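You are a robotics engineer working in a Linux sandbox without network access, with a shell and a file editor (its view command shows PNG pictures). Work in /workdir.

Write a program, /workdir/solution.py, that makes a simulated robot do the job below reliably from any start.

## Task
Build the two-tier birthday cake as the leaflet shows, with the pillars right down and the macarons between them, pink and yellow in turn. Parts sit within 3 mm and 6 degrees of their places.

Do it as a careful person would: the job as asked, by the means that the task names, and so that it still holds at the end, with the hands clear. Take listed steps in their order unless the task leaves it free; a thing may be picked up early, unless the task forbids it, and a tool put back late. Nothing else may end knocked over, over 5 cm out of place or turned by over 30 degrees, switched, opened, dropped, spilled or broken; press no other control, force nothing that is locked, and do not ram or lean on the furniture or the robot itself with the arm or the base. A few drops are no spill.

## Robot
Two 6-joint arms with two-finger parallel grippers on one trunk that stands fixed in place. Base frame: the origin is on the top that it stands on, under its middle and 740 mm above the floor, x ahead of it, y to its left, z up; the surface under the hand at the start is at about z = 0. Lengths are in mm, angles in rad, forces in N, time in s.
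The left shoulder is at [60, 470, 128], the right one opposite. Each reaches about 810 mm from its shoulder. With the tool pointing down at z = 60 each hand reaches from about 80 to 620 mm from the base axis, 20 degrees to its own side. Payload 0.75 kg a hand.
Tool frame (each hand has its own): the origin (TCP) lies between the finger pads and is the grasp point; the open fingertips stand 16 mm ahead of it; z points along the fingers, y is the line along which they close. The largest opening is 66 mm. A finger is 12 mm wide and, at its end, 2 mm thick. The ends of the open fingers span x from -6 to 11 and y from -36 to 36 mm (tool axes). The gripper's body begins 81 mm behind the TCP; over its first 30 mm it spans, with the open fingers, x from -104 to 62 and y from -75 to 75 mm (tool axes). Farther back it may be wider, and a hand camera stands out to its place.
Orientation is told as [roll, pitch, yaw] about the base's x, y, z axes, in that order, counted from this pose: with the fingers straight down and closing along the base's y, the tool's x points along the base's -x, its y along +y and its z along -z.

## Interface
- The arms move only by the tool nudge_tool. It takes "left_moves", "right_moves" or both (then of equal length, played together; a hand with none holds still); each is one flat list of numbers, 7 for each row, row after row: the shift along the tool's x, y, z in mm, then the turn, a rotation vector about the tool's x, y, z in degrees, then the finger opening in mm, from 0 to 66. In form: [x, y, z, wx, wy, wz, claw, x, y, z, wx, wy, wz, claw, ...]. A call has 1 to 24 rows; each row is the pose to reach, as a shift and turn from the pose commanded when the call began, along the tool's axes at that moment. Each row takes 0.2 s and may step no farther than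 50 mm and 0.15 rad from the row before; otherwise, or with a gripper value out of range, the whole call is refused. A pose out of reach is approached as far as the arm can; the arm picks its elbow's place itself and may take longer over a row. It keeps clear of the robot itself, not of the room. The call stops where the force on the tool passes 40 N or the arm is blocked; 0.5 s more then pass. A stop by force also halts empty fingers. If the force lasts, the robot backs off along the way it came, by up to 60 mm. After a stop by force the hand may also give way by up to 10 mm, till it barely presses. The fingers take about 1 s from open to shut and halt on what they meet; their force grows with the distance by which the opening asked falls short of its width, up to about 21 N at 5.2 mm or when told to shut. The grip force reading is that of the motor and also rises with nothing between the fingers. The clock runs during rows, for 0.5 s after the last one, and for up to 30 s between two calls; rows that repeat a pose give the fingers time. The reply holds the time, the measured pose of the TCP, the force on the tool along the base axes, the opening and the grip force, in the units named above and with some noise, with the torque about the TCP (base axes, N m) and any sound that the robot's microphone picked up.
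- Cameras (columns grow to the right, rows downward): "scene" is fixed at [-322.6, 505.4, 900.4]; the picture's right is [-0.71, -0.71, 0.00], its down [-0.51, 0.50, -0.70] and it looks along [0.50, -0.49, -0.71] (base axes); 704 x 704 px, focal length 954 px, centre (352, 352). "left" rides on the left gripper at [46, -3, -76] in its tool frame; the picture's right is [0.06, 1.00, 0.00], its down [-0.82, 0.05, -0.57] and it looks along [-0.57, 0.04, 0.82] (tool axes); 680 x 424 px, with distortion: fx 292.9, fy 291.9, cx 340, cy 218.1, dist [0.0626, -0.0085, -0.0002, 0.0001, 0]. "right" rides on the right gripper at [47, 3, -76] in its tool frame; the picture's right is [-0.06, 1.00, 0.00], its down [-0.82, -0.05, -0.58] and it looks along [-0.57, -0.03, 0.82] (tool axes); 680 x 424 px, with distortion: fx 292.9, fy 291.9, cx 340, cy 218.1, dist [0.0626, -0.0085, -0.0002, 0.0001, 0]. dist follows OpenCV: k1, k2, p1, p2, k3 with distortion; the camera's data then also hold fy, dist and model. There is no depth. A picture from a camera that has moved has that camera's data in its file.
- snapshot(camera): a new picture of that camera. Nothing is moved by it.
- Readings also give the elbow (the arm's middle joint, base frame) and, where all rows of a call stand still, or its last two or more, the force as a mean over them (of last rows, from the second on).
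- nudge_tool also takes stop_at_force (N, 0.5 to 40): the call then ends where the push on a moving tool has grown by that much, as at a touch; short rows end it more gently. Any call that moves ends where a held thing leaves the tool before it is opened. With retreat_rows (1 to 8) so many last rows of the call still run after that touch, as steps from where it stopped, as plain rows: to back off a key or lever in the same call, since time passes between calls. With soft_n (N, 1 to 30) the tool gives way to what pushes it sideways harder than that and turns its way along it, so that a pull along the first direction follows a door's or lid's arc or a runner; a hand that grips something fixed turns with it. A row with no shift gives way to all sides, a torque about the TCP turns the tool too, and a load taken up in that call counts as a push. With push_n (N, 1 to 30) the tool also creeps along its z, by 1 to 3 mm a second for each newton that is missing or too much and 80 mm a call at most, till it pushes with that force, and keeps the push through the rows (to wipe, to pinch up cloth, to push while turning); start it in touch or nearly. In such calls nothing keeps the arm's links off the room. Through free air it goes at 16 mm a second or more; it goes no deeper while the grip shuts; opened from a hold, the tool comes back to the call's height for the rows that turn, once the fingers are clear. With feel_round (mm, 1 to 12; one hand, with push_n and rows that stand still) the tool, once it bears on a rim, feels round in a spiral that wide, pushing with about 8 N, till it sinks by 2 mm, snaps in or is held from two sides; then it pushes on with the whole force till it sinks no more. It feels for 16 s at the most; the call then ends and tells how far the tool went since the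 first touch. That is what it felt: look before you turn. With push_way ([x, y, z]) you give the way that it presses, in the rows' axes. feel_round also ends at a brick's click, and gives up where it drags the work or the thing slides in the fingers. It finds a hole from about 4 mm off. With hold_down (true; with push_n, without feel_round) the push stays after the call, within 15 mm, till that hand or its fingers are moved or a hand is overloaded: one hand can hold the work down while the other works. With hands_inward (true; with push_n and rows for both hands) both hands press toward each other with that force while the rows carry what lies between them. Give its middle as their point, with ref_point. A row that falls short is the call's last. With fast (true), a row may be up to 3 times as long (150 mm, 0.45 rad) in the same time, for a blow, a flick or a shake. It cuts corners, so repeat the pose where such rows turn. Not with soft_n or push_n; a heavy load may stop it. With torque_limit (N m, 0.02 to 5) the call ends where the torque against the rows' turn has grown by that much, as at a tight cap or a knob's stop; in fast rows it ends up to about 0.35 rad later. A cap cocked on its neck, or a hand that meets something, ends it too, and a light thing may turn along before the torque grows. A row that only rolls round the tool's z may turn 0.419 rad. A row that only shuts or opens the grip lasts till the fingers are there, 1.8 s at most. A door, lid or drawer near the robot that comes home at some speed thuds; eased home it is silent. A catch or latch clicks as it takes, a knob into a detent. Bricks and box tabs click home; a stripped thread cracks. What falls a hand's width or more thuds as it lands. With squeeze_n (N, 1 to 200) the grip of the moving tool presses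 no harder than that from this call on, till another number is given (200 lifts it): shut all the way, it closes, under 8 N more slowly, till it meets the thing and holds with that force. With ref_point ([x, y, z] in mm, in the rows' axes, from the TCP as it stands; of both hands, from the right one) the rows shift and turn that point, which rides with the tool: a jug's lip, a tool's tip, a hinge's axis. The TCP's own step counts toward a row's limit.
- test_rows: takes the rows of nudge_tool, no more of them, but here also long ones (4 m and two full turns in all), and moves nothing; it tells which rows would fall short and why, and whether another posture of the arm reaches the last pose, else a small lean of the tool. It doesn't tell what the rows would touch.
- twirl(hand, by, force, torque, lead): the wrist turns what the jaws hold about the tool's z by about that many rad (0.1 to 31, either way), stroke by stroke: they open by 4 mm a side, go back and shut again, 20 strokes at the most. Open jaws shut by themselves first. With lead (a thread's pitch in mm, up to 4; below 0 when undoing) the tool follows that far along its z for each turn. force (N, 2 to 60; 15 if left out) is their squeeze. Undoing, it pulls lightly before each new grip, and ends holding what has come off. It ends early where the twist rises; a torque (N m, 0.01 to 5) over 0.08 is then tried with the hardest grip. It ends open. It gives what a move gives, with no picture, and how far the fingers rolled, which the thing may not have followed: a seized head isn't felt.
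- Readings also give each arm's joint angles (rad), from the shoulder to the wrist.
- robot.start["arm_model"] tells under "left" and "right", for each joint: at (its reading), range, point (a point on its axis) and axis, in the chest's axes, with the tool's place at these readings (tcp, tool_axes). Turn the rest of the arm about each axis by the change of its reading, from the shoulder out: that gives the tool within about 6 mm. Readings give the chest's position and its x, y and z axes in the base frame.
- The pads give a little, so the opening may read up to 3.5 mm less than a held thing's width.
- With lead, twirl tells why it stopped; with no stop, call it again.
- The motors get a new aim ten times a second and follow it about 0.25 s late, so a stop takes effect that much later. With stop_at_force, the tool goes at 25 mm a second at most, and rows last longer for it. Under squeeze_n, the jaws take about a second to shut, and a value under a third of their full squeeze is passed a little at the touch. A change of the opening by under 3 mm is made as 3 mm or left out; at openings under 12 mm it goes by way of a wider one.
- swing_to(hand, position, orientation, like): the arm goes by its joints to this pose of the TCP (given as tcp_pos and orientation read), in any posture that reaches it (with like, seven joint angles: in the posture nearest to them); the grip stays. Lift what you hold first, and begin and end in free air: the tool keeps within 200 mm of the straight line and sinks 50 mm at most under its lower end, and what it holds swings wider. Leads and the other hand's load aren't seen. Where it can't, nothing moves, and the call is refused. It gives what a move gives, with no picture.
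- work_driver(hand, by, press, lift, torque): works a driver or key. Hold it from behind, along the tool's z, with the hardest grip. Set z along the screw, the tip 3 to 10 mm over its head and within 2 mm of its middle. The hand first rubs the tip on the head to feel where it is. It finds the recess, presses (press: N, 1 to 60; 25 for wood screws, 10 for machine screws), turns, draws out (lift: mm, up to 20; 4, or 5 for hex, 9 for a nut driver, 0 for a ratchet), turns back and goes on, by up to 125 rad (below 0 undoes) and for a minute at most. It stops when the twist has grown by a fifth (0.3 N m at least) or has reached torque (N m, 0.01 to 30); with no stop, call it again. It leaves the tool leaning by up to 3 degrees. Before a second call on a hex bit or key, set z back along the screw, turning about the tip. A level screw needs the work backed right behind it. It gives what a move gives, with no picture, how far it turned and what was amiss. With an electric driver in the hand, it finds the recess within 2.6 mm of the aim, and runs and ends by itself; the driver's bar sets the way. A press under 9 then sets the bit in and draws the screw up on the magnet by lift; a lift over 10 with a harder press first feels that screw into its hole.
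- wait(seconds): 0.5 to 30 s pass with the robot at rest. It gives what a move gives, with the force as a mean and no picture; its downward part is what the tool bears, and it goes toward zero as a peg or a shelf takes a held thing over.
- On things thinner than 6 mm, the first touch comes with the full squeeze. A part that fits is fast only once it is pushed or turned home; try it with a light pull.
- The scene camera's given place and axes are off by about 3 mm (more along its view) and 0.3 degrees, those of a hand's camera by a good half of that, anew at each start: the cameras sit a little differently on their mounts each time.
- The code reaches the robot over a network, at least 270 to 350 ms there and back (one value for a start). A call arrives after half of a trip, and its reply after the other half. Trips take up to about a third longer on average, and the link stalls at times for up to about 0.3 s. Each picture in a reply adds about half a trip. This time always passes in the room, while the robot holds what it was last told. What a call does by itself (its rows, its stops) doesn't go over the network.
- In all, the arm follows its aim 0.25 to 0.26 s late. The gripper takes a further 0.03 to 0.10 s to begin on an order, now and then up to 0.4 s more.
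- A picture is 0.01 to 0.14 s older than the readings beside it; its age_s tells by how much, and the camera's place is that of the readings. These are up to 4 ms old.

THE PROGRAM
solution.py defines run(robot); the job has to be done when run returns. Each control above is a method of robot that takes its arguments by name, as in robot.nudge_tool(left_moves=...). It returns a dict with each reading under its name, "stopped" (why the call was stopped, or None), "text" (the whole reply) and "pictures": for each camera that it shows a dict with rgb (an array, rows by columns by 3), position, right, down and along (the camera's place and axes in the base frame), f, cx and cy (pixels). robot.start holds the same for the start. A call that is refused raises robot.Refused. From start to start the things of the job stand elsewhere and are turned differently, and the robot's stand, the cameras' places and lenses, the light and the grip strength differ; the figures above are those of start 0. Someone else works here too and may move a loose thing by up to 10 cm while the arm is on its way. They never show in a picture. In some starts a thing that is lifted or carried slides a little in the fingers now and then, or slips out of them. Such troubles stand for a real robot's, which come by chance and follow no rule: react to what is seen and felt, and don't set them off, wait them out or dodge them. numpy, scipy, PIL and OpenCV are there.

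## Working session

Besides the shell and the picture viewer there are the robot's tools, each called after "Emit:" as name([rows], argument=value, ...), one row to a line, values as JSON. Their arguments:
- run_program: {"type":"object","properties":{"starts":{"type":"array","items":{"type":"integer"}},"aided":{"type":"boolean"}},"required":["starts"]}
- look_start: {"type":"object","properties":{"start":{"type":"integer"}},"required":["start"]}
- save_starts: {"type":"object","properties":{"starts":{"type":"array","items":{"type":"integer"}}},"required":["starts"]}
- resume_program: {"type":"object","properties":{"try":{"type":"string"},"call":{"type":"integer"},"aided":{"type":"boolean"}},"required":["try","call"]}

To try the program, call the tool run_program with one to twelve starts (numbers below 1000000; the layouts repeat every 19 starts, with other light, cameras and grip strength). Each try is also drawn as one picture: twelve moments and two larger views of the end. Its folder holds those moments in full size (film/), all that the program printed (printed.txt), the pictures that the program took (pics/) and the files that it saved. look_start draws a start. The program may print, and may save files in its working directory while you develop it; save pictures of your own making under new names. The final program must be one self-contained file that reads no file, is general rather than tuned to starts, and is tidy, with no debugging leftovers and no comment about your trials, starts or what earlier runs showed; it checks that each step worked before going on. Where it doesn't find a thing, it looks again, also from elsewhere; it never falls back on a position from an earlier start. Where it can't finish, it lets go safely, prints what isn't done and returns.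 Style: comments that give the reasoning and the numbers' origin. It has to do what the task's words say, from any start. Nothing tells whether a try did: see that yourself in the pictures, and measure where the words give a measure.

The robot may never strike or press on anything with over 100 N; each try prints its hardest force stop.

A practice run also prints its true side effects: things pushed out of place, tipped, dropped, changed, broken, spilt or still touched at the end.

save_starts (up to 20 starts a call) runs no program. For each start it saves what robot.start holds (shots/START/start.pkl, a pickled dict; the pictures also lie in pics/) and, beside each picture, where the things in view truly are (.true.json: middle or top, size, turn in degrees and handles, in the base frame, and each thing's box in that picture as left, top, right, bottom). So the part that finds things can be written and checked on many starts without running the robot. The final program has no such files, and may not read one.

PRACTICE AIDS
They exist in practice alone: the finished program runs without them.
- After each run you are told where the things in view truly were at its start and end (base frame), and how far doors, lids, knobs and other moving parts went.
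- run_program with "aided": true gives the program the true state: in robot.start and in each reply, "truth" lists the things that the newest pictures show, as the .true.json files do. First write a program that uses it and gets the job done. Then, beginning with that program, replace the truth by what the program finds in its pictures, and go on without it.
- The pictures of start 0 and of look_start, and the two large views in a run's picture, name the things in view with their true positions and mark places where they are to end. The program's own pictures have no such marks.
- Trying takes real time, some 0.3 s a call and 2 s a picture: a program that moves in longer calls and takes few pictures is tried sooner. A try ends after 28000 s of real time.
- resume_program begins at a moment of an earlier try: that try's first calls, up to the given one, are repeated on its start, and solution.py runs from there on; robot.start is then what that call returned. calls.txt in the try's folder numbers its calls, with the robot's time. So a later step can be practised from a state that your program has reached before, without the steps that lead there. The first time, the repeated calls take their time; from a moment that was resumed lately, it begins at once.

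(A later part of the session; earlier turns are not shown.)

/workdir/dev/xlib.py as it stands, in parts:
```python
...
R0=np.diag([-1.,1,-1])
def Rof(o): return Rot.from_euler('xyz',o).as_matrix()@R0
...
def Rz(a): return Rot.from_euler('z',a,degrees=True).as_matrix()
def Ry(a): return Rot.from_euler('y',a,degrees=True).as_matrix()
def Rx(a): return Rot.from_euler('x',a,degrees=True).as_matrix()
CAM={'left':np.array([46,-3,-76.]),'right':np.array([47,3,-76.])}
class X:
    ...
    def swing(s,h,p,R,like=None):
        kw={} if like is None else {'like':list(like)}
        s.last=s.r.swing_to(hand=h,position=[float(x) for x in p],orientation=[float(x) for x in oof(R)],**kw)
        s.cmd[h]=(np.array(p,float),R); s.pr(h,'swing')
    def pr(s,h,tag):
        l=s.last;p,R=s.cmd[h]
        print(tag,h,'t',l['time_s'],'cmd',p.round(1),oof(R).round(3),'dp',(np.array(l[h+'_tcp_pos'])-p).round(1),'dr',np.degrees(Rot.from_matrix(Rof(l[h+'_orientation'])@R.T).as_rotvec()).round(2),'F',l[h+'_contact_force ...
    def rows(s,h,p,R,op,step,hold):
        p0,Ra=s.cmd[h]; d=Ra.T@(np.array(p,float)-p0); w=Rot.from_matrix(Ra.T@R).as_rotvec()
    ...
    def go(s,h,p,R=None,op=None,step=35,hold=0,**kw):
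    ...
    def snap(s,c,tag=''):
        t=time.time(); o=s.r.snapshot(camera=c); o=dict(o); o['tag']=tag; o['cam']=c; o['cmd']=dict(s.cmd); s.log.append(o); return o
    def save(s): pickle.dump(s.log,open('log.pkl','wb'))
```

```bash
cd /workdir/runs/003_start18 && ls . pics film && cut -c1-400 printed.txt | grep -v truth | head -90; head -12 calls.txt | cut -c1-250
```

```text
.:
calls.txt
film
film.png
log.pkl
pics
printed.txt
solution.py

film:
00_0s.png
01_6s.png
02_11s.png
03_18s.png
04_23s.png
05_29s.png
06_29s.png
07_35s.png
08_41s.png
09_49s.png
10_50s.png
11_50s.png

pics:
000_left.json
000_left.png
000_right.json
000_right.png
000_scene.json
000_scene.png
004_right.json
004_right.png
007_right.json
007_right.png
009_right.json
009_right.png
011_right.json
011_right.png
014_right.json
014_right.png
016_right.json
016_right.png
018_right.json
018_right.png
021_right.json
021_right.png
023_right.json
023_right.png
025_right.json
025_right.png
028_right.json
028_right.png
030_right.json
030_right.png
033_right.json
033_right.png
036_left.json
036_left.png
038_left.json
038_left.png
041_left.json
041_left.png
043_left.json
043_left.png
047_left.json
047_left.png
049_left.json
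049_left.png
052_left.json
052_left.png
053_scene.json
053_scene.png
['Refused', 'start'] /workdir/runs/003_start18 ['.link', 'solution.py', 'printed.txt', 'pics']
swing left t 1.6 cmd [250. 330. 260.] [0. 0. 0.] dp [ 0.2 -2.6 -2.9] dr [ 0.63  0.8  -0.29] F [0.2, -1.0, 1.2] op 66.0 0.1 None []
swing right t 2.7 cmd [ 320. -150.  240.] [0. 0. 0.] dp [ 0.3  2.4 -9.6] dr [-1.09  0.91  0.41] F [1.7, 2.2, 1.0] op 66.0 0.0 None []
time_s: 2.7
left_tcp_pos: [250.0, 328.2, 256.4]
left_orientation: [0.011, 0.016, -0.005]
left_contact_force: [0.8, -1.7, 1.6]
left_ft_torque: [0.0, 0.05, 0.0]
left_opening: 66.0
left_gripper_force: 0.1
left_joint angles: [0.641, -0.386, 0.0, 1.864, 0.0, 1.682, 0.635]
left_elbow: [14.1, 504.0, 427.9]
right_tcp_pos: [320.3, -147.6, 230.4]
right_orientation: [-0.019, 0.016, 0.007]
right_contact_force: [1.7, 2.2, 1.0]
right_ft_torque: [0.02, 0.0, 0.06]
right_opening: 66.0
right_gripper_force: 0.0
right_joint angles: [0.892, 0.208, 0.0, 1.293, 0.0, 1.665, 0.883]
right_elbow: [136.0, -377.1, 409.1]
chest position: [-0.0, -0.2, 128.0]
chest axes: [[1.0, 0.0, 0.0], [0.0, 1.0, 0.0], [0.0, 0.0, 1.0]]
go right t 4.2 cmd [330. -60. 200.] [0. 0. 0.] dp [ -1.1  -2.1 -10.5] dr [-1.2   0.69  0.12] F [-1.7, -2.7, -2.4] op 66.0 0.1 None []
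1.6580867767333984 time_s: 4.2
left_tcp_pos: [250.0, 328.4, 256.3]
left_orientation: [0.011, 0.016, -0.005]
left_contact_force: [0.6, -1.9, 0.9]
left_ft_torque: [0.01, 0.04, 0.04]
left_opening: 66.0
left_gripper_force: 0.1
left_joint angles: [0.641, -0.386, 0.0, 1.864, 0.0, 1.682, 0.635]
left_elbow: [14.0, 505.2, 428.1]
right_tcp_pos: [328.9, -62.1, 189.5]
right_orientation: [-0.021, 0.012, 0.002]
right_contact_force: [-1.7, -2.7, -2.4]
right_ft_torque: [-0.01, -0.01, 0.05]
right_opening: 66.0
right_gripper_force: 0.1
right_joint angles: [0.988, 0.492, 0.0, 0.995, 0.0, 1.679, 0.986]
right_elbow: [167.2, -308.0, 364.0]
right joints allow a turn about the tool's z of: [1.92, -4.014]
chest position: [-0.0, -0.2, 128.0]
chest axes: [[1.0, 0.0, 0.0], [0.0, 1.0, 0.0], [0.0, 0.0, 1.0]] dict_keys(['stopped', 'text', 'time_s', 'left_tcp_pos', 'left_orientation', 'left_contact_force', 'left_ft_torque', 'left_opening', 'left_gripper_force', 'left_joint angles', 'left_elbow', 'right_tcp_pos', 'right_orientation', 'right_contact_force', 'right_ft_torque', 'right_opening', 'right_gripper_force', 'right_joint angles', 'righ
go right t 6.3 cmd [360. -65. 130.] [ 0.    -0.349  0.   ] dp [ -1.6  -1.8 -17.2] dr [-1.9   1.37 -0.26] F [1.6, 2.4, 0.4] op 66.0 0.0 None []
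go right t 7.9 cmd [375. -65. 110.] [ 0.    -0.349  0.   ] dp [-6.   0.5 -3.8] dr [-0.49  0.69 -0.06] F [0.1, 0.2, 0.2] op 66.0 0.0 None []
go right t 9.9 cmd [375. -65. 130.] [0. 0. 0.] dp [-4.5 -2.4 -9.5] dr [-1.43  0.4  -0.11] F [-2.4, -3.5, -0.4] op 66.0 0.1 None []
go right t 11.5 cmd [390. -65. 110.] [0. 0. 0.] dp [-4.4 -3.5 -9. ] dr [-1.37  0.98 -0.16] F [-3.1, -3.8, -0.7] op 66.0 0.1 None []
go right t 13.5 cmd [350. -65. 200.] [0. 0. 0.] dp [  2.1  -3.4 -21.7] dr [-2.41  1.6   0.03] F [0.3, -0.1, -1.6] op 66.0 0.1 None []
go right t 15.9 cmd [200. -10. 180.] [0. 0. 0.] dp [  0.   -0.5 -11.8] dr [-1.61  0.4   0.29] F [0.7, 3.5, 1.1] op 66.0 0.0 None []
go right t 17.9 cmd [180. -10. 140.] [0.    0.262 0.   ] dp [-1.4  0.3 -3.9] dr [-0.78 -0.21 -0.31] F [-0.8, -0.5, 1.0] op 66.0 0.1 None []
go right t 20.8 cmd [ 250. -250.  200.] [0. 0. 0.] dp [ 0.6  1.4 -3. ] dr [-0.63  0.8   0.  ] F [1.1, 0.9, 0.4] op 66.0 0.0 None []
go right t 22.8 cmd [ 250. -250.  150.] [0.    0.262 0.   ] dp [0.8 0.3 2.1] dr [-0.22 -0.22  0.06] F [0.3, 0.3, 0.4] op 66.0 0.1 None []
go right t 24.9 cmd [ 180. -280.  140.] [0. 0. 0.] dp [ 0.8 -0.6 -1.4] dr [-0.57  1.03 -0.17] F [1.7, 1.4, 0.6] op 66.0 0.0 None []
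go right t 27.2 cmd [ 140. -280.   70.] [ 0.    -0.524  0.   ] dp [-0.3 -0.6  0.1] dr [-0.4   0.61 -0.11] F [-1.3, 0.9, 0.3] op 66.0 0.1 None []
go right t 29.4 cmd [ 140. -280.  200.] [0. 0. 0.] dp [ 2.  -4.  -7.8] dr [-1.09 -0.23 -0.12] F [-1.1, -0.6, -2.0] op 66.0 0.1 None []
go left t 32.0 cmd [170. 290. 170.] [0. 0. 0.] dp [2.5 1.4 0.4] dr [ 0.92  0.51 -0.23] F [1.7, -0.4, 0.9] op 66.0 0.0 None []
go left t 34.2 cmd [150. 290. 110.] [ 0.    -0.436  0.   ] dp [-0.5  1.1  0.6] dr [0.16 0.59 0.13] F [0.1, -0.1, 1.8] op 66.0 0.1 None []
go left t 36.4 cmd [150. 290. 180.] [0. 0. 0.] dp [-2.5  3.8 -4.8] dr [ 0.92  0.23 -0.23] F [-1.2, 0.8, -1.2] op 66.0 0.1 None []
go left t 38.7 cmd [280. 290. 170.] [0. 0. 0.] dp [-6.3  2.8 -5.4] dr [ 0.75  1.2  -0.12] F [-1.7, 0.7, -0.8] op 66.0 0.2 None []
go left t 41.1 cmd [130. 290. 170.] [0. 0. 0.] dp [ 1.9 -1.8 -1.3] dr [ 0.4   0.29 -0.23] F [0.8, -0.7, 1.9] op 66.0 0.1 None []
go left t 42.5 cmd [100. 310.  90.] [0.    0.262 0.   ] dp [-1.2  2.   4.4] dr [ 0.22 -0.27 -0.  ] F [-0.6, -2.0, 1.6] op 66.0 0.1 None []
go left t 45.5 cmd [100. 310.  60.] [-0.     0.262  1.047] dp [1.1 0.9 0.4] dr [ 0.35  0.37 -2.44] F [1.2, -1.0, 0.5] op 66.0 0.0 None []
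go left t 49.2 cmd [100. 310. 160.] [0. 0. 0.] dp [ 1.   4.  -4.8] dr [ 1.09  0.5  -1.32] F [-0.3, 0.0, -1.3] op 0.0 22.9 None []
1 1.6 s swing_to
2 2.7 s swing_to
3 4.2 s nudge_tool
4 4.5 s snapshot
5 6.3 s nudge_tool
6 6.6 s snapshot
7 7.9 s nudge_tool
8 8.2 s snapshot
9 9.9 s nudge_tool
10 10.2 s snapshot
11 11.5 s nudge_tool
12 11.8 s snapshot
```

```bash
cd /workdir && cat > dev/mont.py <<'E'
import sys,cv2,numpy as np
# usage: mont.py out cols scale files...
out,cols,sc=sys.argv[1],int(sys.argv[2]),float(sys.argv[3])
ims=[]
for f in sys.argv[4:]:
    im=cv2.imread(f); im=cv2.resize(im,None,fx=sc,fy=sc,interpolation=cv2.INTER_AREA if sc<1 else cv2.INTER_CUBIC)
    cv2.putText(im,f.split('/')[-1][:-4],(3,14),0,0.45,(0,255,0),1); ims.append(im)
H=max(i.shape[0] for i in ims);W=max(i.shape[1] for i in ims)
rows=-(-len(ims)//cols); M=np.zeros((H*rows,W*cols,3),np.uint8)
for k,i in enumerate(ims): M[k//cols*H:k//cols*H+i.shape[0],k%cols*W:k%cols*W+i.shape[1]]=i
cv2.imwrite(out,M)
E
P=runs/003_start18/pics; python3 dev/mont.py v/a.png 2 1 $P/{007,009,014,018,021,025}_right.png;  python3 dev/mont.py v/b.png 2 1 $P/{028,030}_right.png $P/{038,043,049,052}_left.png
```

```text
(no output)
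```

View /workdir/v/a.png

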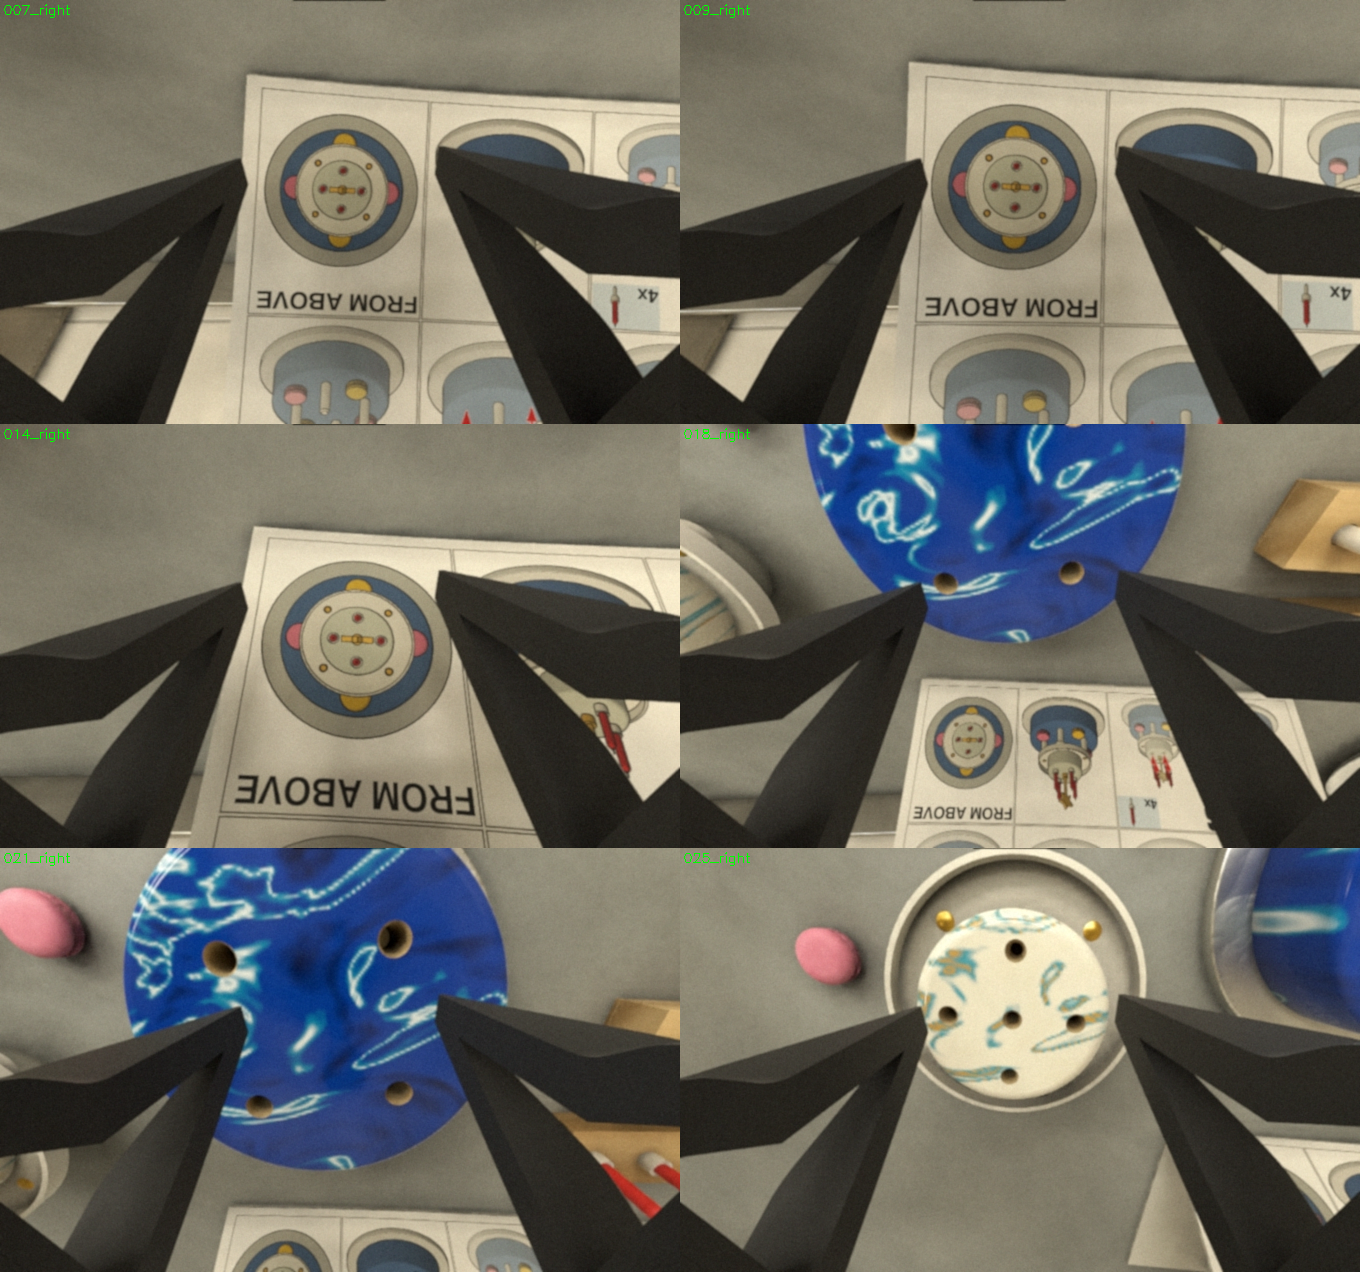

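View /workdir/v/b.png

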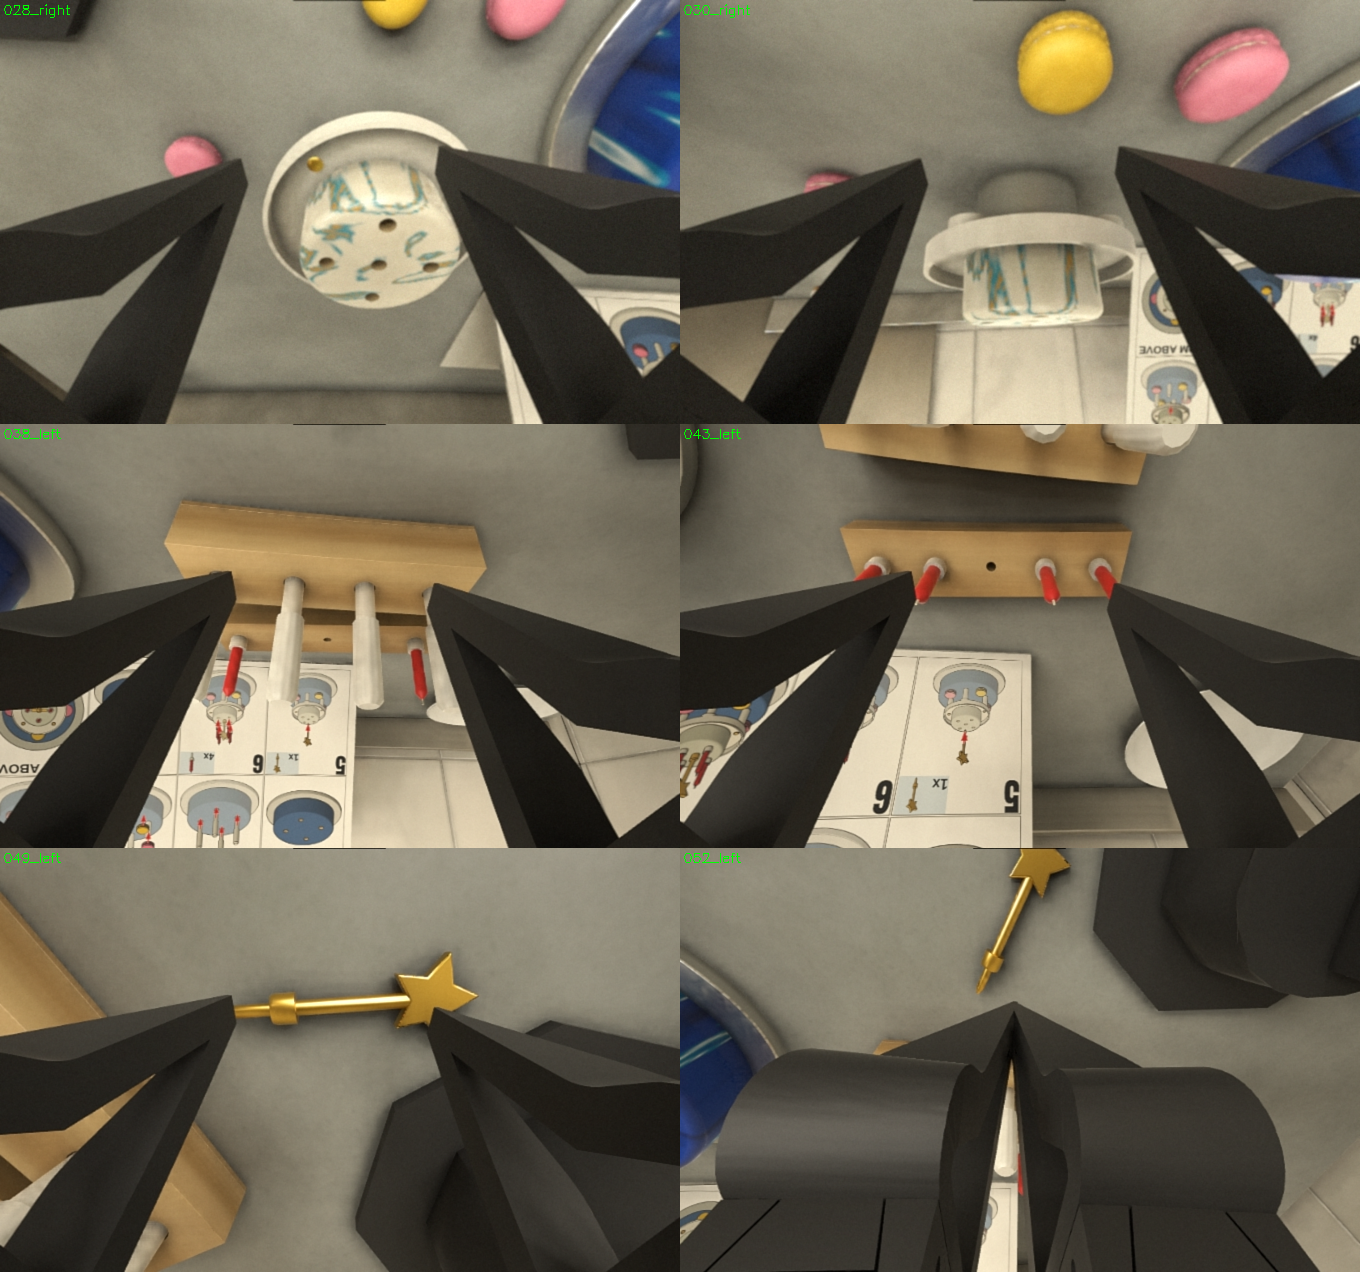

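```bash
cd /workdir && python3 - <<'E'
s=open('dev/xlib.py').read()
s=s.replace("        l=s.last;p,R=s.cmd[h]\n","        l=s.last;p,R=s.cmd[h]\n        s.log.append({**{k:v for k,v in l.items() if k not in('truth','pictures')},'cmd':dict(s.cmd),'tag':tag,'hand':h})\n")
open('dev/xlib.py','w').write(s)
E
cat > dev/e2.py <<'E'
def run(robot):
    x=X(robot); rng=np.random.default_rng(int(robot.start['left_tcp_pos'][0]*10))
    x.log.append({'tag':'start',**robot.start})
    T={t['name']:t for t in robot.start['truth']}
    big=np.array(T['large blue cake']['centre']); big[2]=70
    sm=np.array(T['small white cake']['centre']); sm[2]=96
    park={'left':[200,330,280],'right':[200,-330,280]}
    for h in park: x.swing(h,park[h],R0)
    x.snap('scene')
    for h,sg in(('left',1),('right',-1)):
        n=0
        while n<(26 if h=='left' else 34):
            c=big if n<26 else sm
            yaw=rng.uniform(-100,100) if n%2 else -sg*rng.uniform(-20,110)
            R=Rz(yaw)@Ry(rng.uniform(-35,20))@Rx(rng.uniform(-15,15))@R0
            d=rng.uniform(170,300) if n<26 else rng.uniform(150,220)
            a=np.radians(rng.uniform(14,24))
            ray=R@np.array([-np.sin(a),rng.uniform(-.15,.15),np.cos(a)])
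            p=c-ray*d-R@CAM[h]
            if p[2]<150 or p[0]>big[0]+50 or p[0]<130 or (p-R[:,2]*200)[0]<110 or (p-R[:,2]*200)[0]>big[0]+90: continue
            rows=x.rows(h,p,R,66,1e9,0)[-1]
            t=robot.test_rows(**{h+'_moves':[float(v) for v in rows]})
            if n<2: print(t['text'],[k for k in t])
            if 'short' in t['text'] and 'no row' not in t['text'].lower() and 'none' not in t['text'].lower():
                print('skip',t['text']); x.skips=getattr(x,'skips',0)+1
                if x.skips<60: continue
            x.go(h,p,R,hold=2); x.snap(h,'big' if n<26 else 'small'); n+=1
        x.go(h,park[h],R0)
    x.save()
E
cat dev/xlib.py dev/e2.py > solution.py
```

```text
(no output)
```

Emit:
run_program(starts=[3], aided=true)

```text
start 3: the program ran to its end; ended at 230 s after 221 calls; force stops 0; side effects: none; picture: runs/004_start3/film.png
truly, at the start (base frame, mm): large blue cake middle [328.0, 19.0, 35.0], turned -87.0 degrees; white cake pillar middle [191.0, 356.0, 59.0], turned -99.0 degrees; white cake pillar middle [184.0, 312.0, 59.0], turned -99.0 degrees; white cake pillar middle [176.0, 267.0, 59.0], turned -99.0 degrees; white cake pillar middle [169.0, 223.0, 59.0], turned -99.0 degrees; pink macaron middle [94.0, -97.0, 11.0], turned -152.0 degrees; yellow macaron middle [136.0, -255.0, 11.0], turned -123.0 degrees; pink macaron middle [268.0, -364.0, 11.0], turned -86.0 degrees; yellow macaron middle [210.0, -200.0, 11.0], turned -115.0 degrees; small white cake middle [315.0, -212.0, 69.0], turned -92.0 degrees; red candle middle [290.0, 344.0, 45.0], turned -90.0 degrees; red candle middle [291.0, 304.0, 45.0], turned -90.0 degrees; red candle middle [291.0, 224.0, 45.0], turned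 -90.0 degrees; red candle middle [291.0, 184.0, 45.0], turned -90.0 degrees; gold star topper middle [433.0, 282.0, 6.0], turned -87.0 degrees; steel riser ring middle [315.0, -212.0, 25.0], turned -92.0 degrees
truly, at the end (base frame, mm): large blue cake middle [328.0, 19.0, 35.0], turned -87.0 degrees; white cake pillar middle [191.0, 356.0, 59.0], turned -99.0 degrees; white cake pillar middle [184.0, 312.0, 59.0], turned -99.0 degrees; white cake pillar middle [176.0, 267.0, 59.0], turned -99.0 degrees; white cake pillar middle [169.0, 223.0, 59.0], turned -99.0 degrees; pink macaron middle [94.0, -97.0, 11.0], turned -152.0 degrees; yellow macaron middle [136.0, -255.0, 11.0], turned -123.0 degrees; pink macaron middle [268.0, -364.0, 11.0], turned -86.0 degrees; yellow macaron middle [210.0, -200.0, 11.0], turned -115.0 degrees; small white cake middle [315.0, -212.0, 69.0], turned -92.0 degrees; red candle middle [290.0, 344.0, 45.0], turned -90.0 degrees; red candle middle [291.0, 304.0, 45.0], turned -90.0 degrees; red candle middle [291.0, 224.0, 45.0], turned -90.0 degrees; red candle middle [291.0, 184.0, 45.0], turned -90.0 degrees; gold star topper middle [433.0, 282.0, 6.0], turned -87.0 degrees; pillar block middle [180.0, 289.0, 18.0], turned -99.0 degrees
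 right hand would fall short: row 1 (row 1: the arm is stretched; short by 46.0 mm and 0.244 rad; no clear posture reaches the last pose from here; it does with the tool turned by [0.454, -0.192, -0.175] rad about the base axes)
go right t 194.0 cmd [363.3 -77.  231.1] [-0.088 -0.407  1.765] dp [ -1.9   2.1 -16.6] dr [-1.57  1.28 -0.08] F [2.5, 2.8, 0.0] op 66.0 0.1 None []
skip right hand would fall short: row 1 (row 1: the arm is stretched; short by 78.0 mm and 1.414 rad; no clear posture reaches the last pose from here)
skip right hand would fall short: row 1 (row 1: the arm is stretched; short by 46.0 mm and 0.82 rad; no clear posture reaches the last pose from here)
go right t 197.7 cmd [281.6 -23.8 257. ] [-0.133  0.015  1.264] dp [-0.5  0.3 -9.5] dr [-1.29  0.96  0.33] F [-2.0, -4.6, -3.6] op 66.0 0.1 None []
go right t 201.1 cmd [ 284.4 -263.1  218.6] [-0.171 -0.331  1.427] dp [ 0.8  0.2 -3.6] dr [-0.97  0.66  0.1 ] F [1.6, 2.4, 1.7] op 66.0 0.1 None []
go right t 204.3 cmd [ 280.5 -251.5  187.7] [-0.196 -0.361  0.69 ] dp [ 0.1 -2.1 -1.8] dr [-0.28  0.52 -0.18] F [0.5, 0.4, -0.5] op 66.0 0.1 None []
go right t 207.4 cmd [ 290.1 -240.4  221.4] [-0.013  0.022  0.176] dp [-3.4 -1.8 -6.2] dr [-1.23  0.79  0.64] F [-1.3, -1.5, -1.2] op 66.0 0.0 None []
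go right t 211.8 cmd [ 300.3 -241.5  213.9] [ 0.165  0.264 -1.419] dp [ 0.5 -0.  -6. ] dr [-0.83  1.13  0.47] F [2.2, 0.5, 1.1] op 66.0 0.1 None []
skip right hand would fall short: row 1 (row 1: joint 6 at its end (1 is at the shoulder); short by 41.0 mm and 2.077 rad; another posture of the arm reaches the last pose)
skip right hand would fall short: row 1 (row 1: joint 6 at its end (1 is at the shoulder); short by 21.0 mm and 1.99 rad; another posture of the arm reaches the last pose)
go right t 216.9 cmd [ 270.  -171.5  215.4] [-0.173 -0.24   0.162] dp [-1.2 -3.2 -6.9] dr [-1.11  0.85 -0.83] F [-0.9, -2.9, -1.5] op 66.0 0.1 None []
go right t 220.2 cmd [ 280.2 -223.2  160. ] [-0.119 -0.53   0.809] dp [-1.5 -0.1 -4.8] dr [-0.71  0.47 -0.05] F [0.7, 1.7, 0.0] op 66.0 0.0 None []
go right t 223.4 cmd [ 337.7 -226.5  164.9] [0.208 0.091 0.61 ] dp [-3.3 -2.7 -6.4] dr [-0.86  0.86 -0.04] F [-1.6, -0.5, -1.2] op 66.0 0.1 None []
go right t 227.6 cmd [ 301.1 -162.5  164.9] [-0.128 -0.556 -0.669] dp [-1.5 -4.6 -7.5] dr [-1.26  0.89  0.06] F [-1.3, -1.7, -0.6] op 66.0 0.0 None []
go right t 230.3 cmd [ 200. -330.  280.] [0. 0. 0.] dp [ 1.2  1.9 -2.7] dr [-0.69  0.29 -0.11] F [1.0, 0.1, 1.1] op 66.0 0.0 None []
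```

```bash
cd /workdir; grep -v "^go\|^skip" runs/004_start3/printed.txt | cut -c1-300 | head; python3 dev/mont.py v/a.png 5 0.45 $(ls runs/004_start3/pics/*_left.png | sed -n 2,26p)
```

```text
swing left t 1.6 cmd [200. 330. 280.] [0. 0. 0.] dp [ 0.1 -2.3 -2.6] dr [ 0.63  0.57 -0.12] F [0.4, -1.3, 0.5] op 66.0 0.1 None []
swing right t 3.4 cmd [ 200. -330.  280.] [0. 0. 0.] dp [ 0.4  2.5 -2.4] dr [-0.46  0.4   0.12] F [0.8, 0.7, 1.3] op 66.0 0.1 None []
every row is in reach ['stopped', 'text', 'every row is in reach', 'truth', 'pictures']
every row is in reach ['stopped', 'text', 'every row is in reach', 'truth', 'pictures']
every row is in reach ['stopped', 'text', 'every row is in reach', 'truth', 'pictures']
right hand would fall short: row 1 (row 1: the arm is stretched; short by 127.0 mm and 1.71 rad; no clear posture reaches the last pose from here) ['stopped', 'text', 'right hand would fall short', 'truth', 'pictures']
right hand would fall short: row 1 (row 1: the arm is stretched; short by 84.0 mm and 1.239 rad; no clear posture reaches the last pose from here) ['stopped', 'text', 'right hand would fall short', 'truth', 'pictures']
every row is in reach ['stopped', 'text', 'every row is in reach', 'truth', 'pictures']
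```

View /workdir/v/a.png

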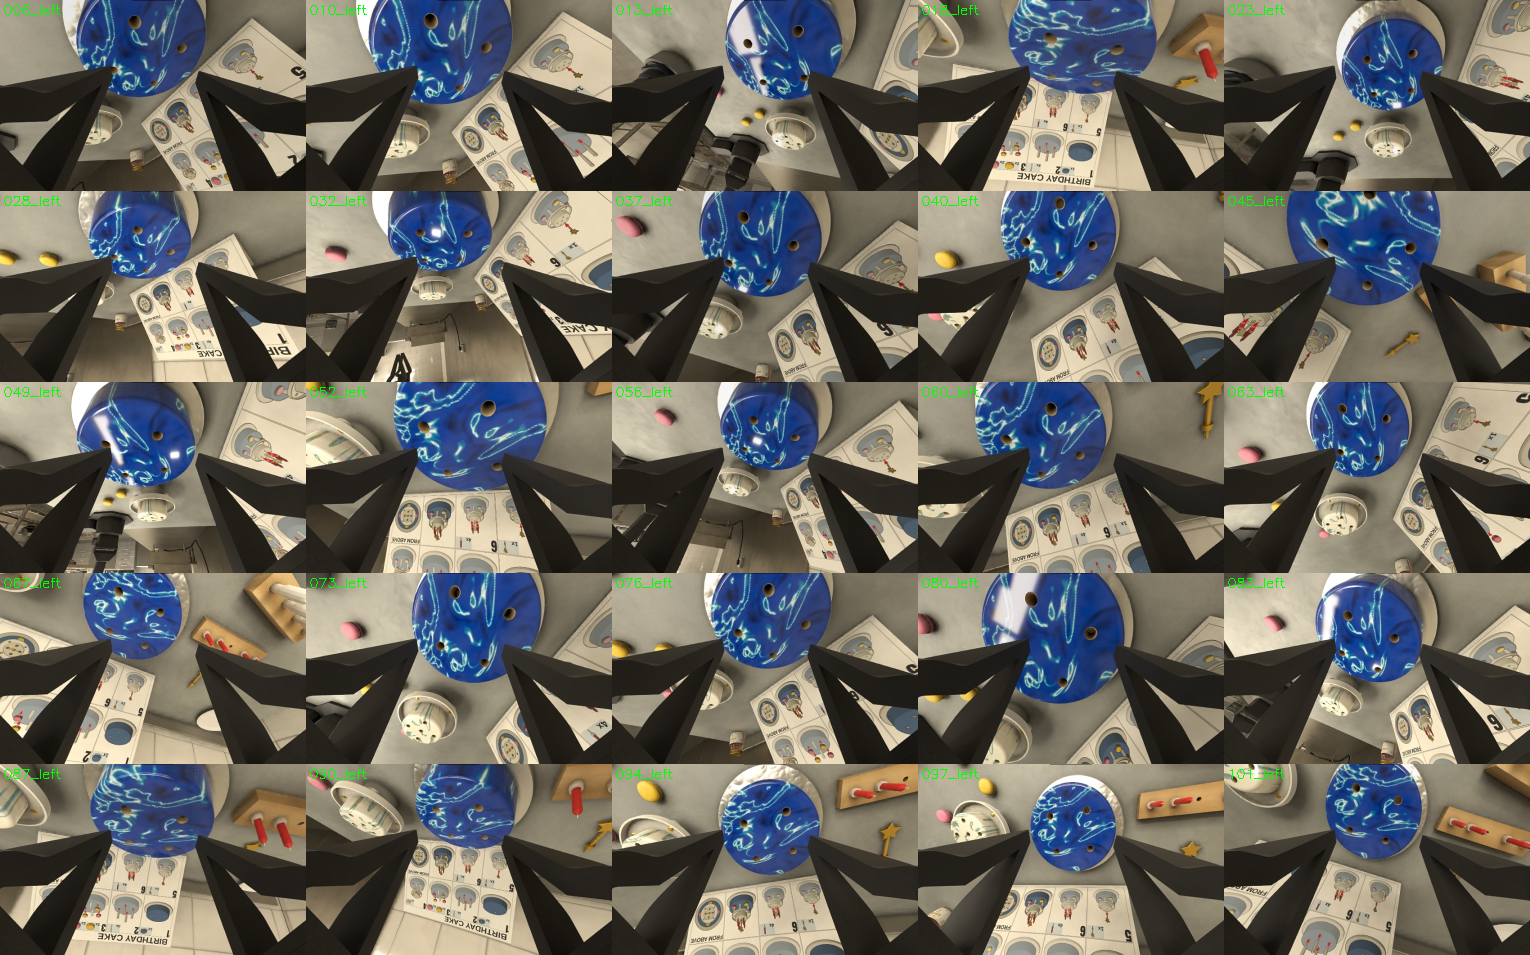

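```bash
cd /workdir; cat > dev/crop.py <<'E'
import sys,cv2,numpy as np
# crop.py out cols scale file:x0,y0,x1,y1 ...
out,cols,sc=sys.argv[1],int(sys.argv[2]),float(sys.argv[3]); ims=[]
for a in sys.argv[4:]:
    f,b=a.split(':'); x0,y0,x1,y1=map(int,b.split(','))
    im=cv2.resize(cv2.imread(f)[y0:y1,x0:x1],None,fx=sc,fy=sc,interpolation=cv2.INTER_CUBIC)
    cv2.putText(im,f.split('/')[-1][:-4],(3,14),0,0.45,(0,255,0),1); ims.append(im)
H=max(i.shape[0] for i in ims);W=max(i.shape[1] for i in ims)
rows=-(-len(ims)//cols); M=np.zeros((H*rows,W*cols,3),np.uint8)
for k,i in enumerate(ims): M[k//cols*H:k//cols*H+i.shape[0],k%cols*W:k%cols*W+i.shape[1]]=i
cv2.imwrite(out,M)
E
P=runs/003_start18/pics; python3 dev/crop.py v/a.png 2 3 $P/021_right.png:190,50,440,290 $P/025_right.png:200,20,470,270 $P/038_left.png:210,110,460,300 $P/030_right.png:230,150,480,340
```

```text
(no output)
```

View /workdir/v/a.png

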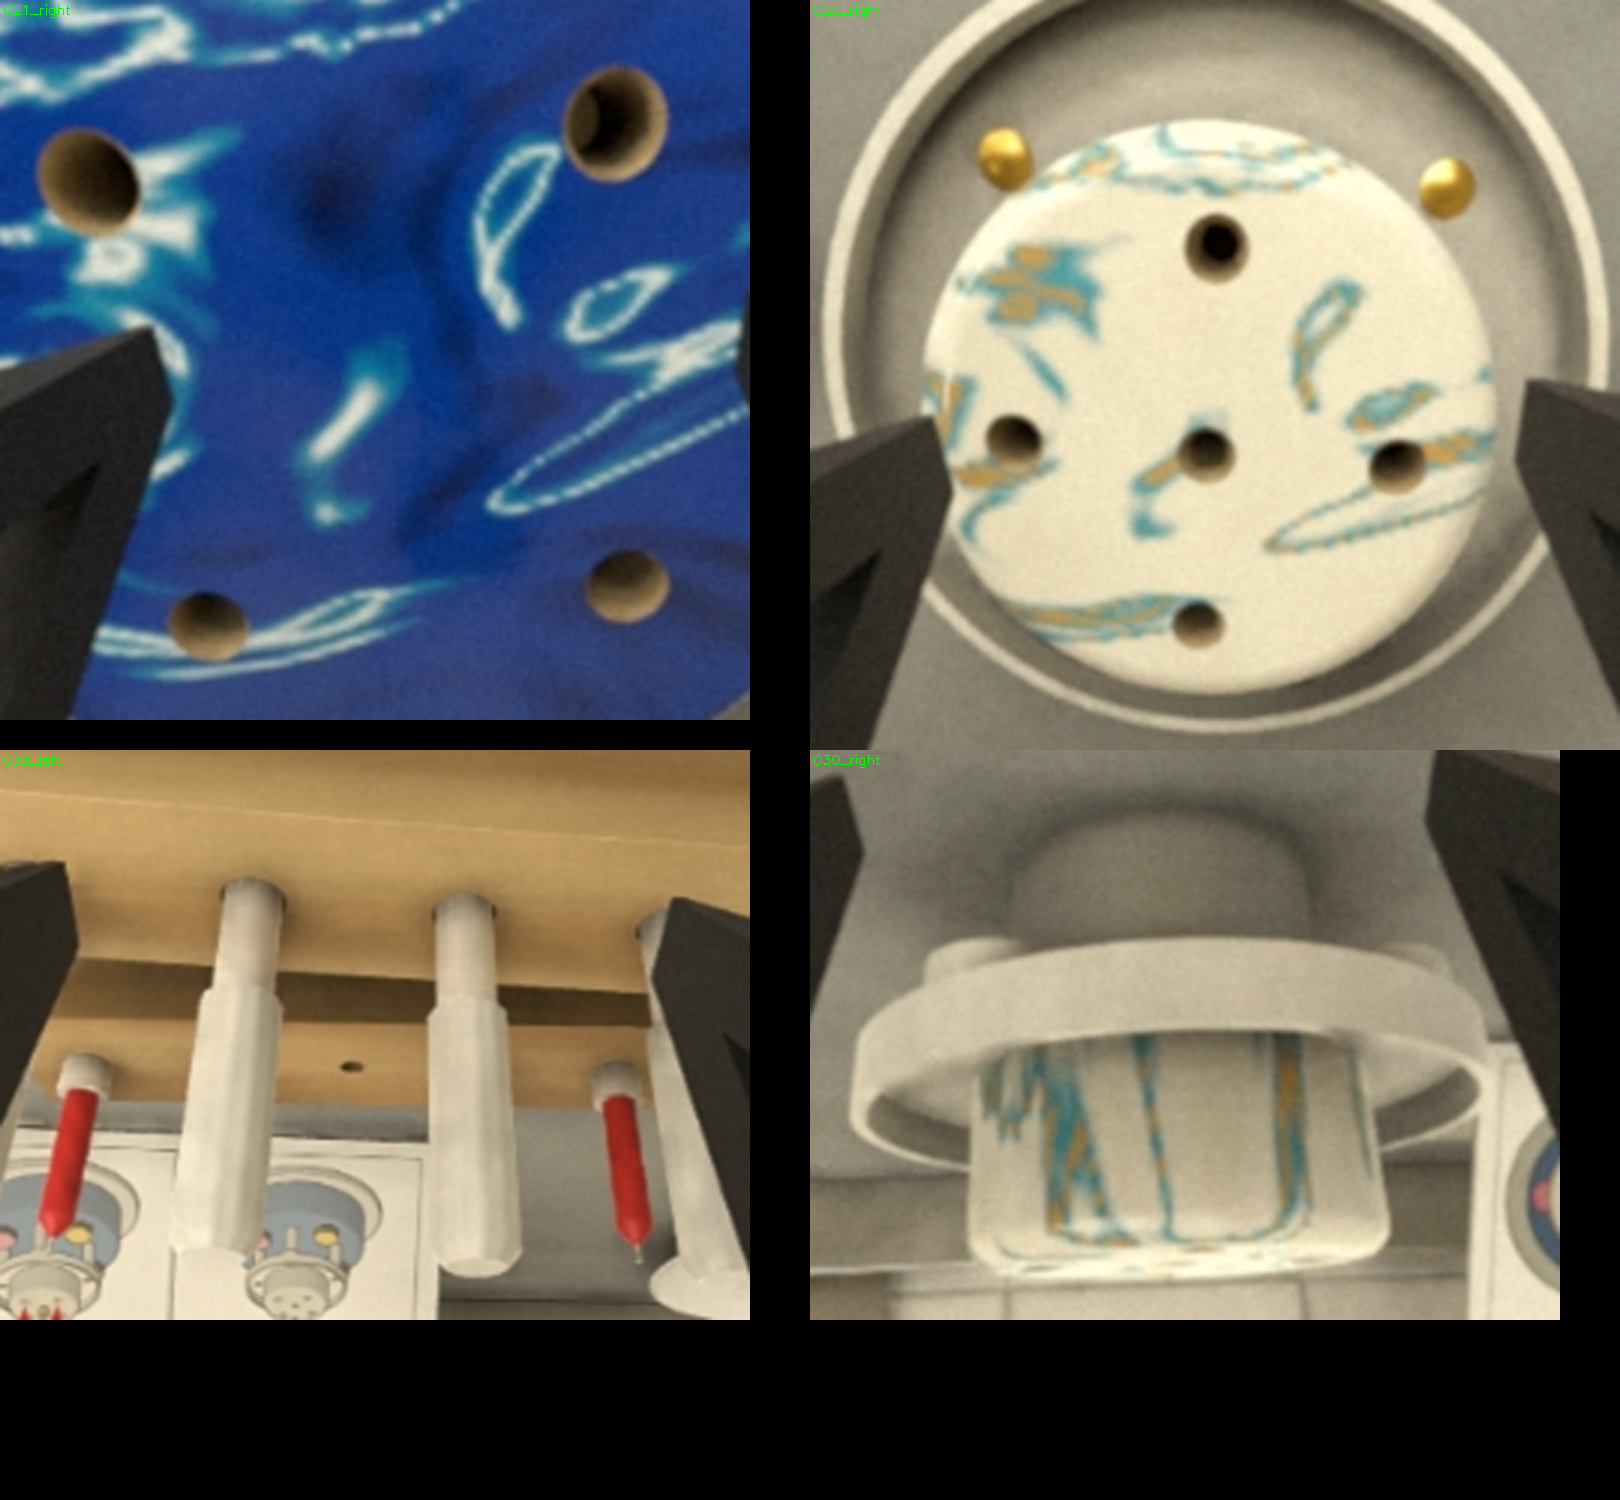

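```bash
cd /workdir; cat > dev/ana.py <<'E'
import numpy as np, cv2, pickle, sys
from scipy.spatial.transform import Rotation as Rot
from scipy.optimize import least_squares
sys.path.insert(0,'/workdir/dev')
from xlib import *
def rv(w): return Rot.from_rotvec(w).as_matrix()
def camR(p):
    M=np.array([p['right'],p['down'],p['along']]).T; u,_,v=np.linalg.svd(M); return u@v
def Kof(p): return np.array([[p['f'],0,p['cx']],[0,p.get('fy',p['f']),p['cy']],[0,0,1.]]),np.array(p.get('dist',np.zeros(5)),float)
def proj(p,R,t,P):
    K,d=Kof(p); Q=(np.atleast_2d(P)-t)@R; x=Q[:,0]/Q[:,2];y=Q[:,1]/Q[:,2]; r=x*x+y*y; g=1+d[0]*r+d[1]*r*r
    xd=x*g+2*d[2]*x*y+d[3]*(r+2*x*x); yd=y*g+d[2]*(r+2*y*y)+2*d[3]*x*y
    return np.c_[K[0,0]*xd+K[0,2],K[1,1]*yd+K[1,2]]-0.5
def rays(p,R,uv):
    K,d=Kof(p); n=cv2.undistortPoints((np.array(uv,float)+0.5).reshape(-1,1,2),K,d).reshape(-1,2)
    return np.c_[n,np.ones(len(n))]@R.T
def onplane(p,R,t,uv,z):
    d=rays(p,R,uv); return t+d*((z-t[2])/d[:,2])[:,None]
def circle(c,r,n=32):
    a=np.arange(n)*2*np.pi/n; u=np.c_[np.cos(a),np.sin(a),0*a]; return c+r*u,u
def edges(img,uv,nrm,L,gate):
    s=np.arange(-L-3,L+3.01,0.5); X=(uv[:,None,:]+nrm[:,None,:]*s[None,:,None]).astype(np.float32)
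    pr=cv2.remap(img,X[...,0],X[...,1],cv2.INTER_LINEAR,borderMode=cv2.BORDER_CONSTANT,borderValue=(np.nan,)*3)
    g=np.linalg.norm(pr[:,8:-4]-pr[:,4:-8],axis=2); a=pr[:,2:-10]; b=pr[:,10:-2]
    sc=np.nan_to_num(g*gate(a,b)); g=np.nan_to_num(g)
    pk=np.zeros_like(sc); pk[:,1:-1]=sc[:,1:-1]*((g[:,1:-1]>=g[:,:-2])&(g[:,1:-1]>=g[:,2:]))
    k=pk.argmax(1).clip(1,g.shape[1]-2); i=np.arange(len(k))
    den=g[i,k-1]-2*g[i,k]+g[i,k+1]; d=np.where(den<-1e-6,0.5*(g[i,k-1]-g[i,k+1])/np.minimum(den,-1e-6),0)
    return uv+nrm*(s[6:-6][k]+0.5*d)[:,None],pk[i,k]>12
def holes_big(rgb):
    f=cv2.GaussianBlur(rgb.astype(np.float32),(0,0),0.8); R,G,B=f[...,0],f[...,1],f[...,2]
    blue=((B-R)>25).astype(np.uint8); blue=cv2.morphologyEx(blue,cv2.MORPH_CLOSE,np.ones((9,9)))
    n,l,st,_=cv2.connectedComponentsWithStats(blue); k=1+st[1:,4].argmax()
    hull=cv2.convexHull(np.argwhere(l==k)[:,::-1]); m=np.zeros_like(blue); cv2.fillConvexPoly(m,hull,1)
    warm=((R-B>0.08*R+1)&(cv2.erode(m,np.ones((5,5)))>0)&(R<200)).astype(np.uint8)
    n,l,st,c=cv2.connectedComponentsWithStats(warm)
    return [c[i] for i in range(1,n) if 25<st[i,4]<1500 and st[i,4]>0.45*st[i,2]*st[i,3] and (R-B)[l==i].max()>20]
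E
cat > dev/a1.py <<'E'
from ana import *
import itertools
run=sys.argv[1]
L=pickle.load(open(f'/workdir/runs/{run}/log.pkl','rb')); S=L[0]
T={t['name']:t for t in S['truth']}; big=T['large blue cake']; C=np.array(big['centre'][:2]+[70.]); yaw=np.radians(big['yaw'])
RH=56.;rh=7.
def H(RH): a=yaw+np.pi/4+np.arange(4)*np.pi/2; return C+RH*np.c_[np.cos(a),np.sin(a),0*a]
views=[];vis=[]
for o in L:
    if o['tag']!='big': continue
    h=o['cam'];p=o['pictures'][h];R=camR(p);t=np.array(p['position']);img=p['rgb'].astype(np.float32)
    hs=holes_big(p['rgb'])
    if len(hs)<3: continue
    W=onplane(p,R,t,hs,70); best=None
    for w in W:
        for hh in H(RH):
            d=w-hh
            if np.linalg.norm(d)>45: continue
            D=np.linalg.norm(W[None]-d-H(RH)[:,None],axis=2); sc=np.minimum(D.min(1),16).sum()+0.05*np.linalg.norm(d)
            if best is None or sc<best[0]: best=(sc,D.argmin(1),D.min(1)<16)
    if best is None or best[2].sum()<3: continue
    P=H(RH)[best[2]];uv=np.array(hs)[best[1][best[2]]]
    f=lambda x:np.r_[(proj(p,rv(x[:3])@R,t+x[3:],P)-uv).ravel(),x[:3]/0.06,x[3:]/10]
    x=least_squares(f,np.zeros(6)).x
    for it,Ls in enumerate((5,3,2)):
        Rn,tn=rv(x[:3])@R,t+x[3:]; obs=[]
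        for k,hh in enumerate(H(RH)):
            Q,u=circle(hh,rh,24); a=proj(p,Rn,tn,Q); tg=np.roll(a,-1,0)-np.roll(a,1,0); nr=np.c_[tg[:,1],-tg[:,0]]; nr/=np.linalg.norm(nr,axis=1)[:,None]; nr*=np.sign((nr*(a-a.mean(0))).sum(1))[:,None]
            m,ok=edges(img,a,nr,min(Ls,3),lambda a,b:(a[...,0]>a[...,2]-8)&(b[...,2]>b[...,0]-3)&(b[...,2]>60))
            if ok.sum()>10: obs+=[(k,*u[i,:2],*m[i],*nr[i]) for i in np.where(ok)[0]]
        Q,u=circle(C,94,120); a=proj(p,Rn,tn,Q); tg=np.roll(a,-1,0)-np.roll(a,1,0); nr=np.c_[tg[:,1],-tg[:,0]]; nr/=np.linalg.norm(nr,axis=1)[:,None]; nr*=np.sign((nr*(a-a.mean(0))).sum(1))[:,None]
        obs=np.array(obs)
        def pts(obs,RH,rh): return H(RH)[obs[:,0].astype(int)]+rh*np.c_[obs[:,1:3],0*obs[:,0]]
        f=lambda x:np.r_[((proj(p,rv(x[:3])@R,t+x[3:6],pts(obs,RH,rh))-obs[:,3:5])*obs[:,5:7]).sum(1)/0.4,x[:3]/0.06,x[3:6]/10]
        r=least_squares(f,x,loss='soft_l1'); x=r.x
    Rt=Rof(o[h+'_orientation']); tcp=np.array(o[h+'_tcp_pos'])
    dtcp=t+x[3:]+rv(x[:3])@(tcp-t)-tcp
    nh=len(set(obs[:,0]))
    print(h,nh,len(obs),'res %.2f'%(0.4*np.std(r.fun[:-6])),'rot',np.degrees(x[:3]).round(1),'tool',np.degrees(Rt.T@x[:3]).round(1),'dcam',x[3:].round(1),'dtcp',dtcp.round(1),'q',np.round(o[h+'_joint angles'],2))
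    views.append(dict(h=h,p={k:v for k,v in p.items()},R=R,t=t,obs=obs,x=x,q=np.array(o[h+'_joint angles']),tcp=tcp,Rt=Rt,nh=nh))
pickle.dump((S,views),open(f'/workdir/v/views_{run}.pkl','wb'))
E
cd dev; python3 a1.py 004_start3
```

```text
Traceback (most recent call last):
  File "/workdir/dev/a1.py", line 36, in <module>
    Rt=Rof(o[h+'_orientation']); tcp=np.array(o[h+'_tcp_pos'])
           ~^^^^^^^^^^^^^^^^^^
KeyError: 'left_orientation'
```

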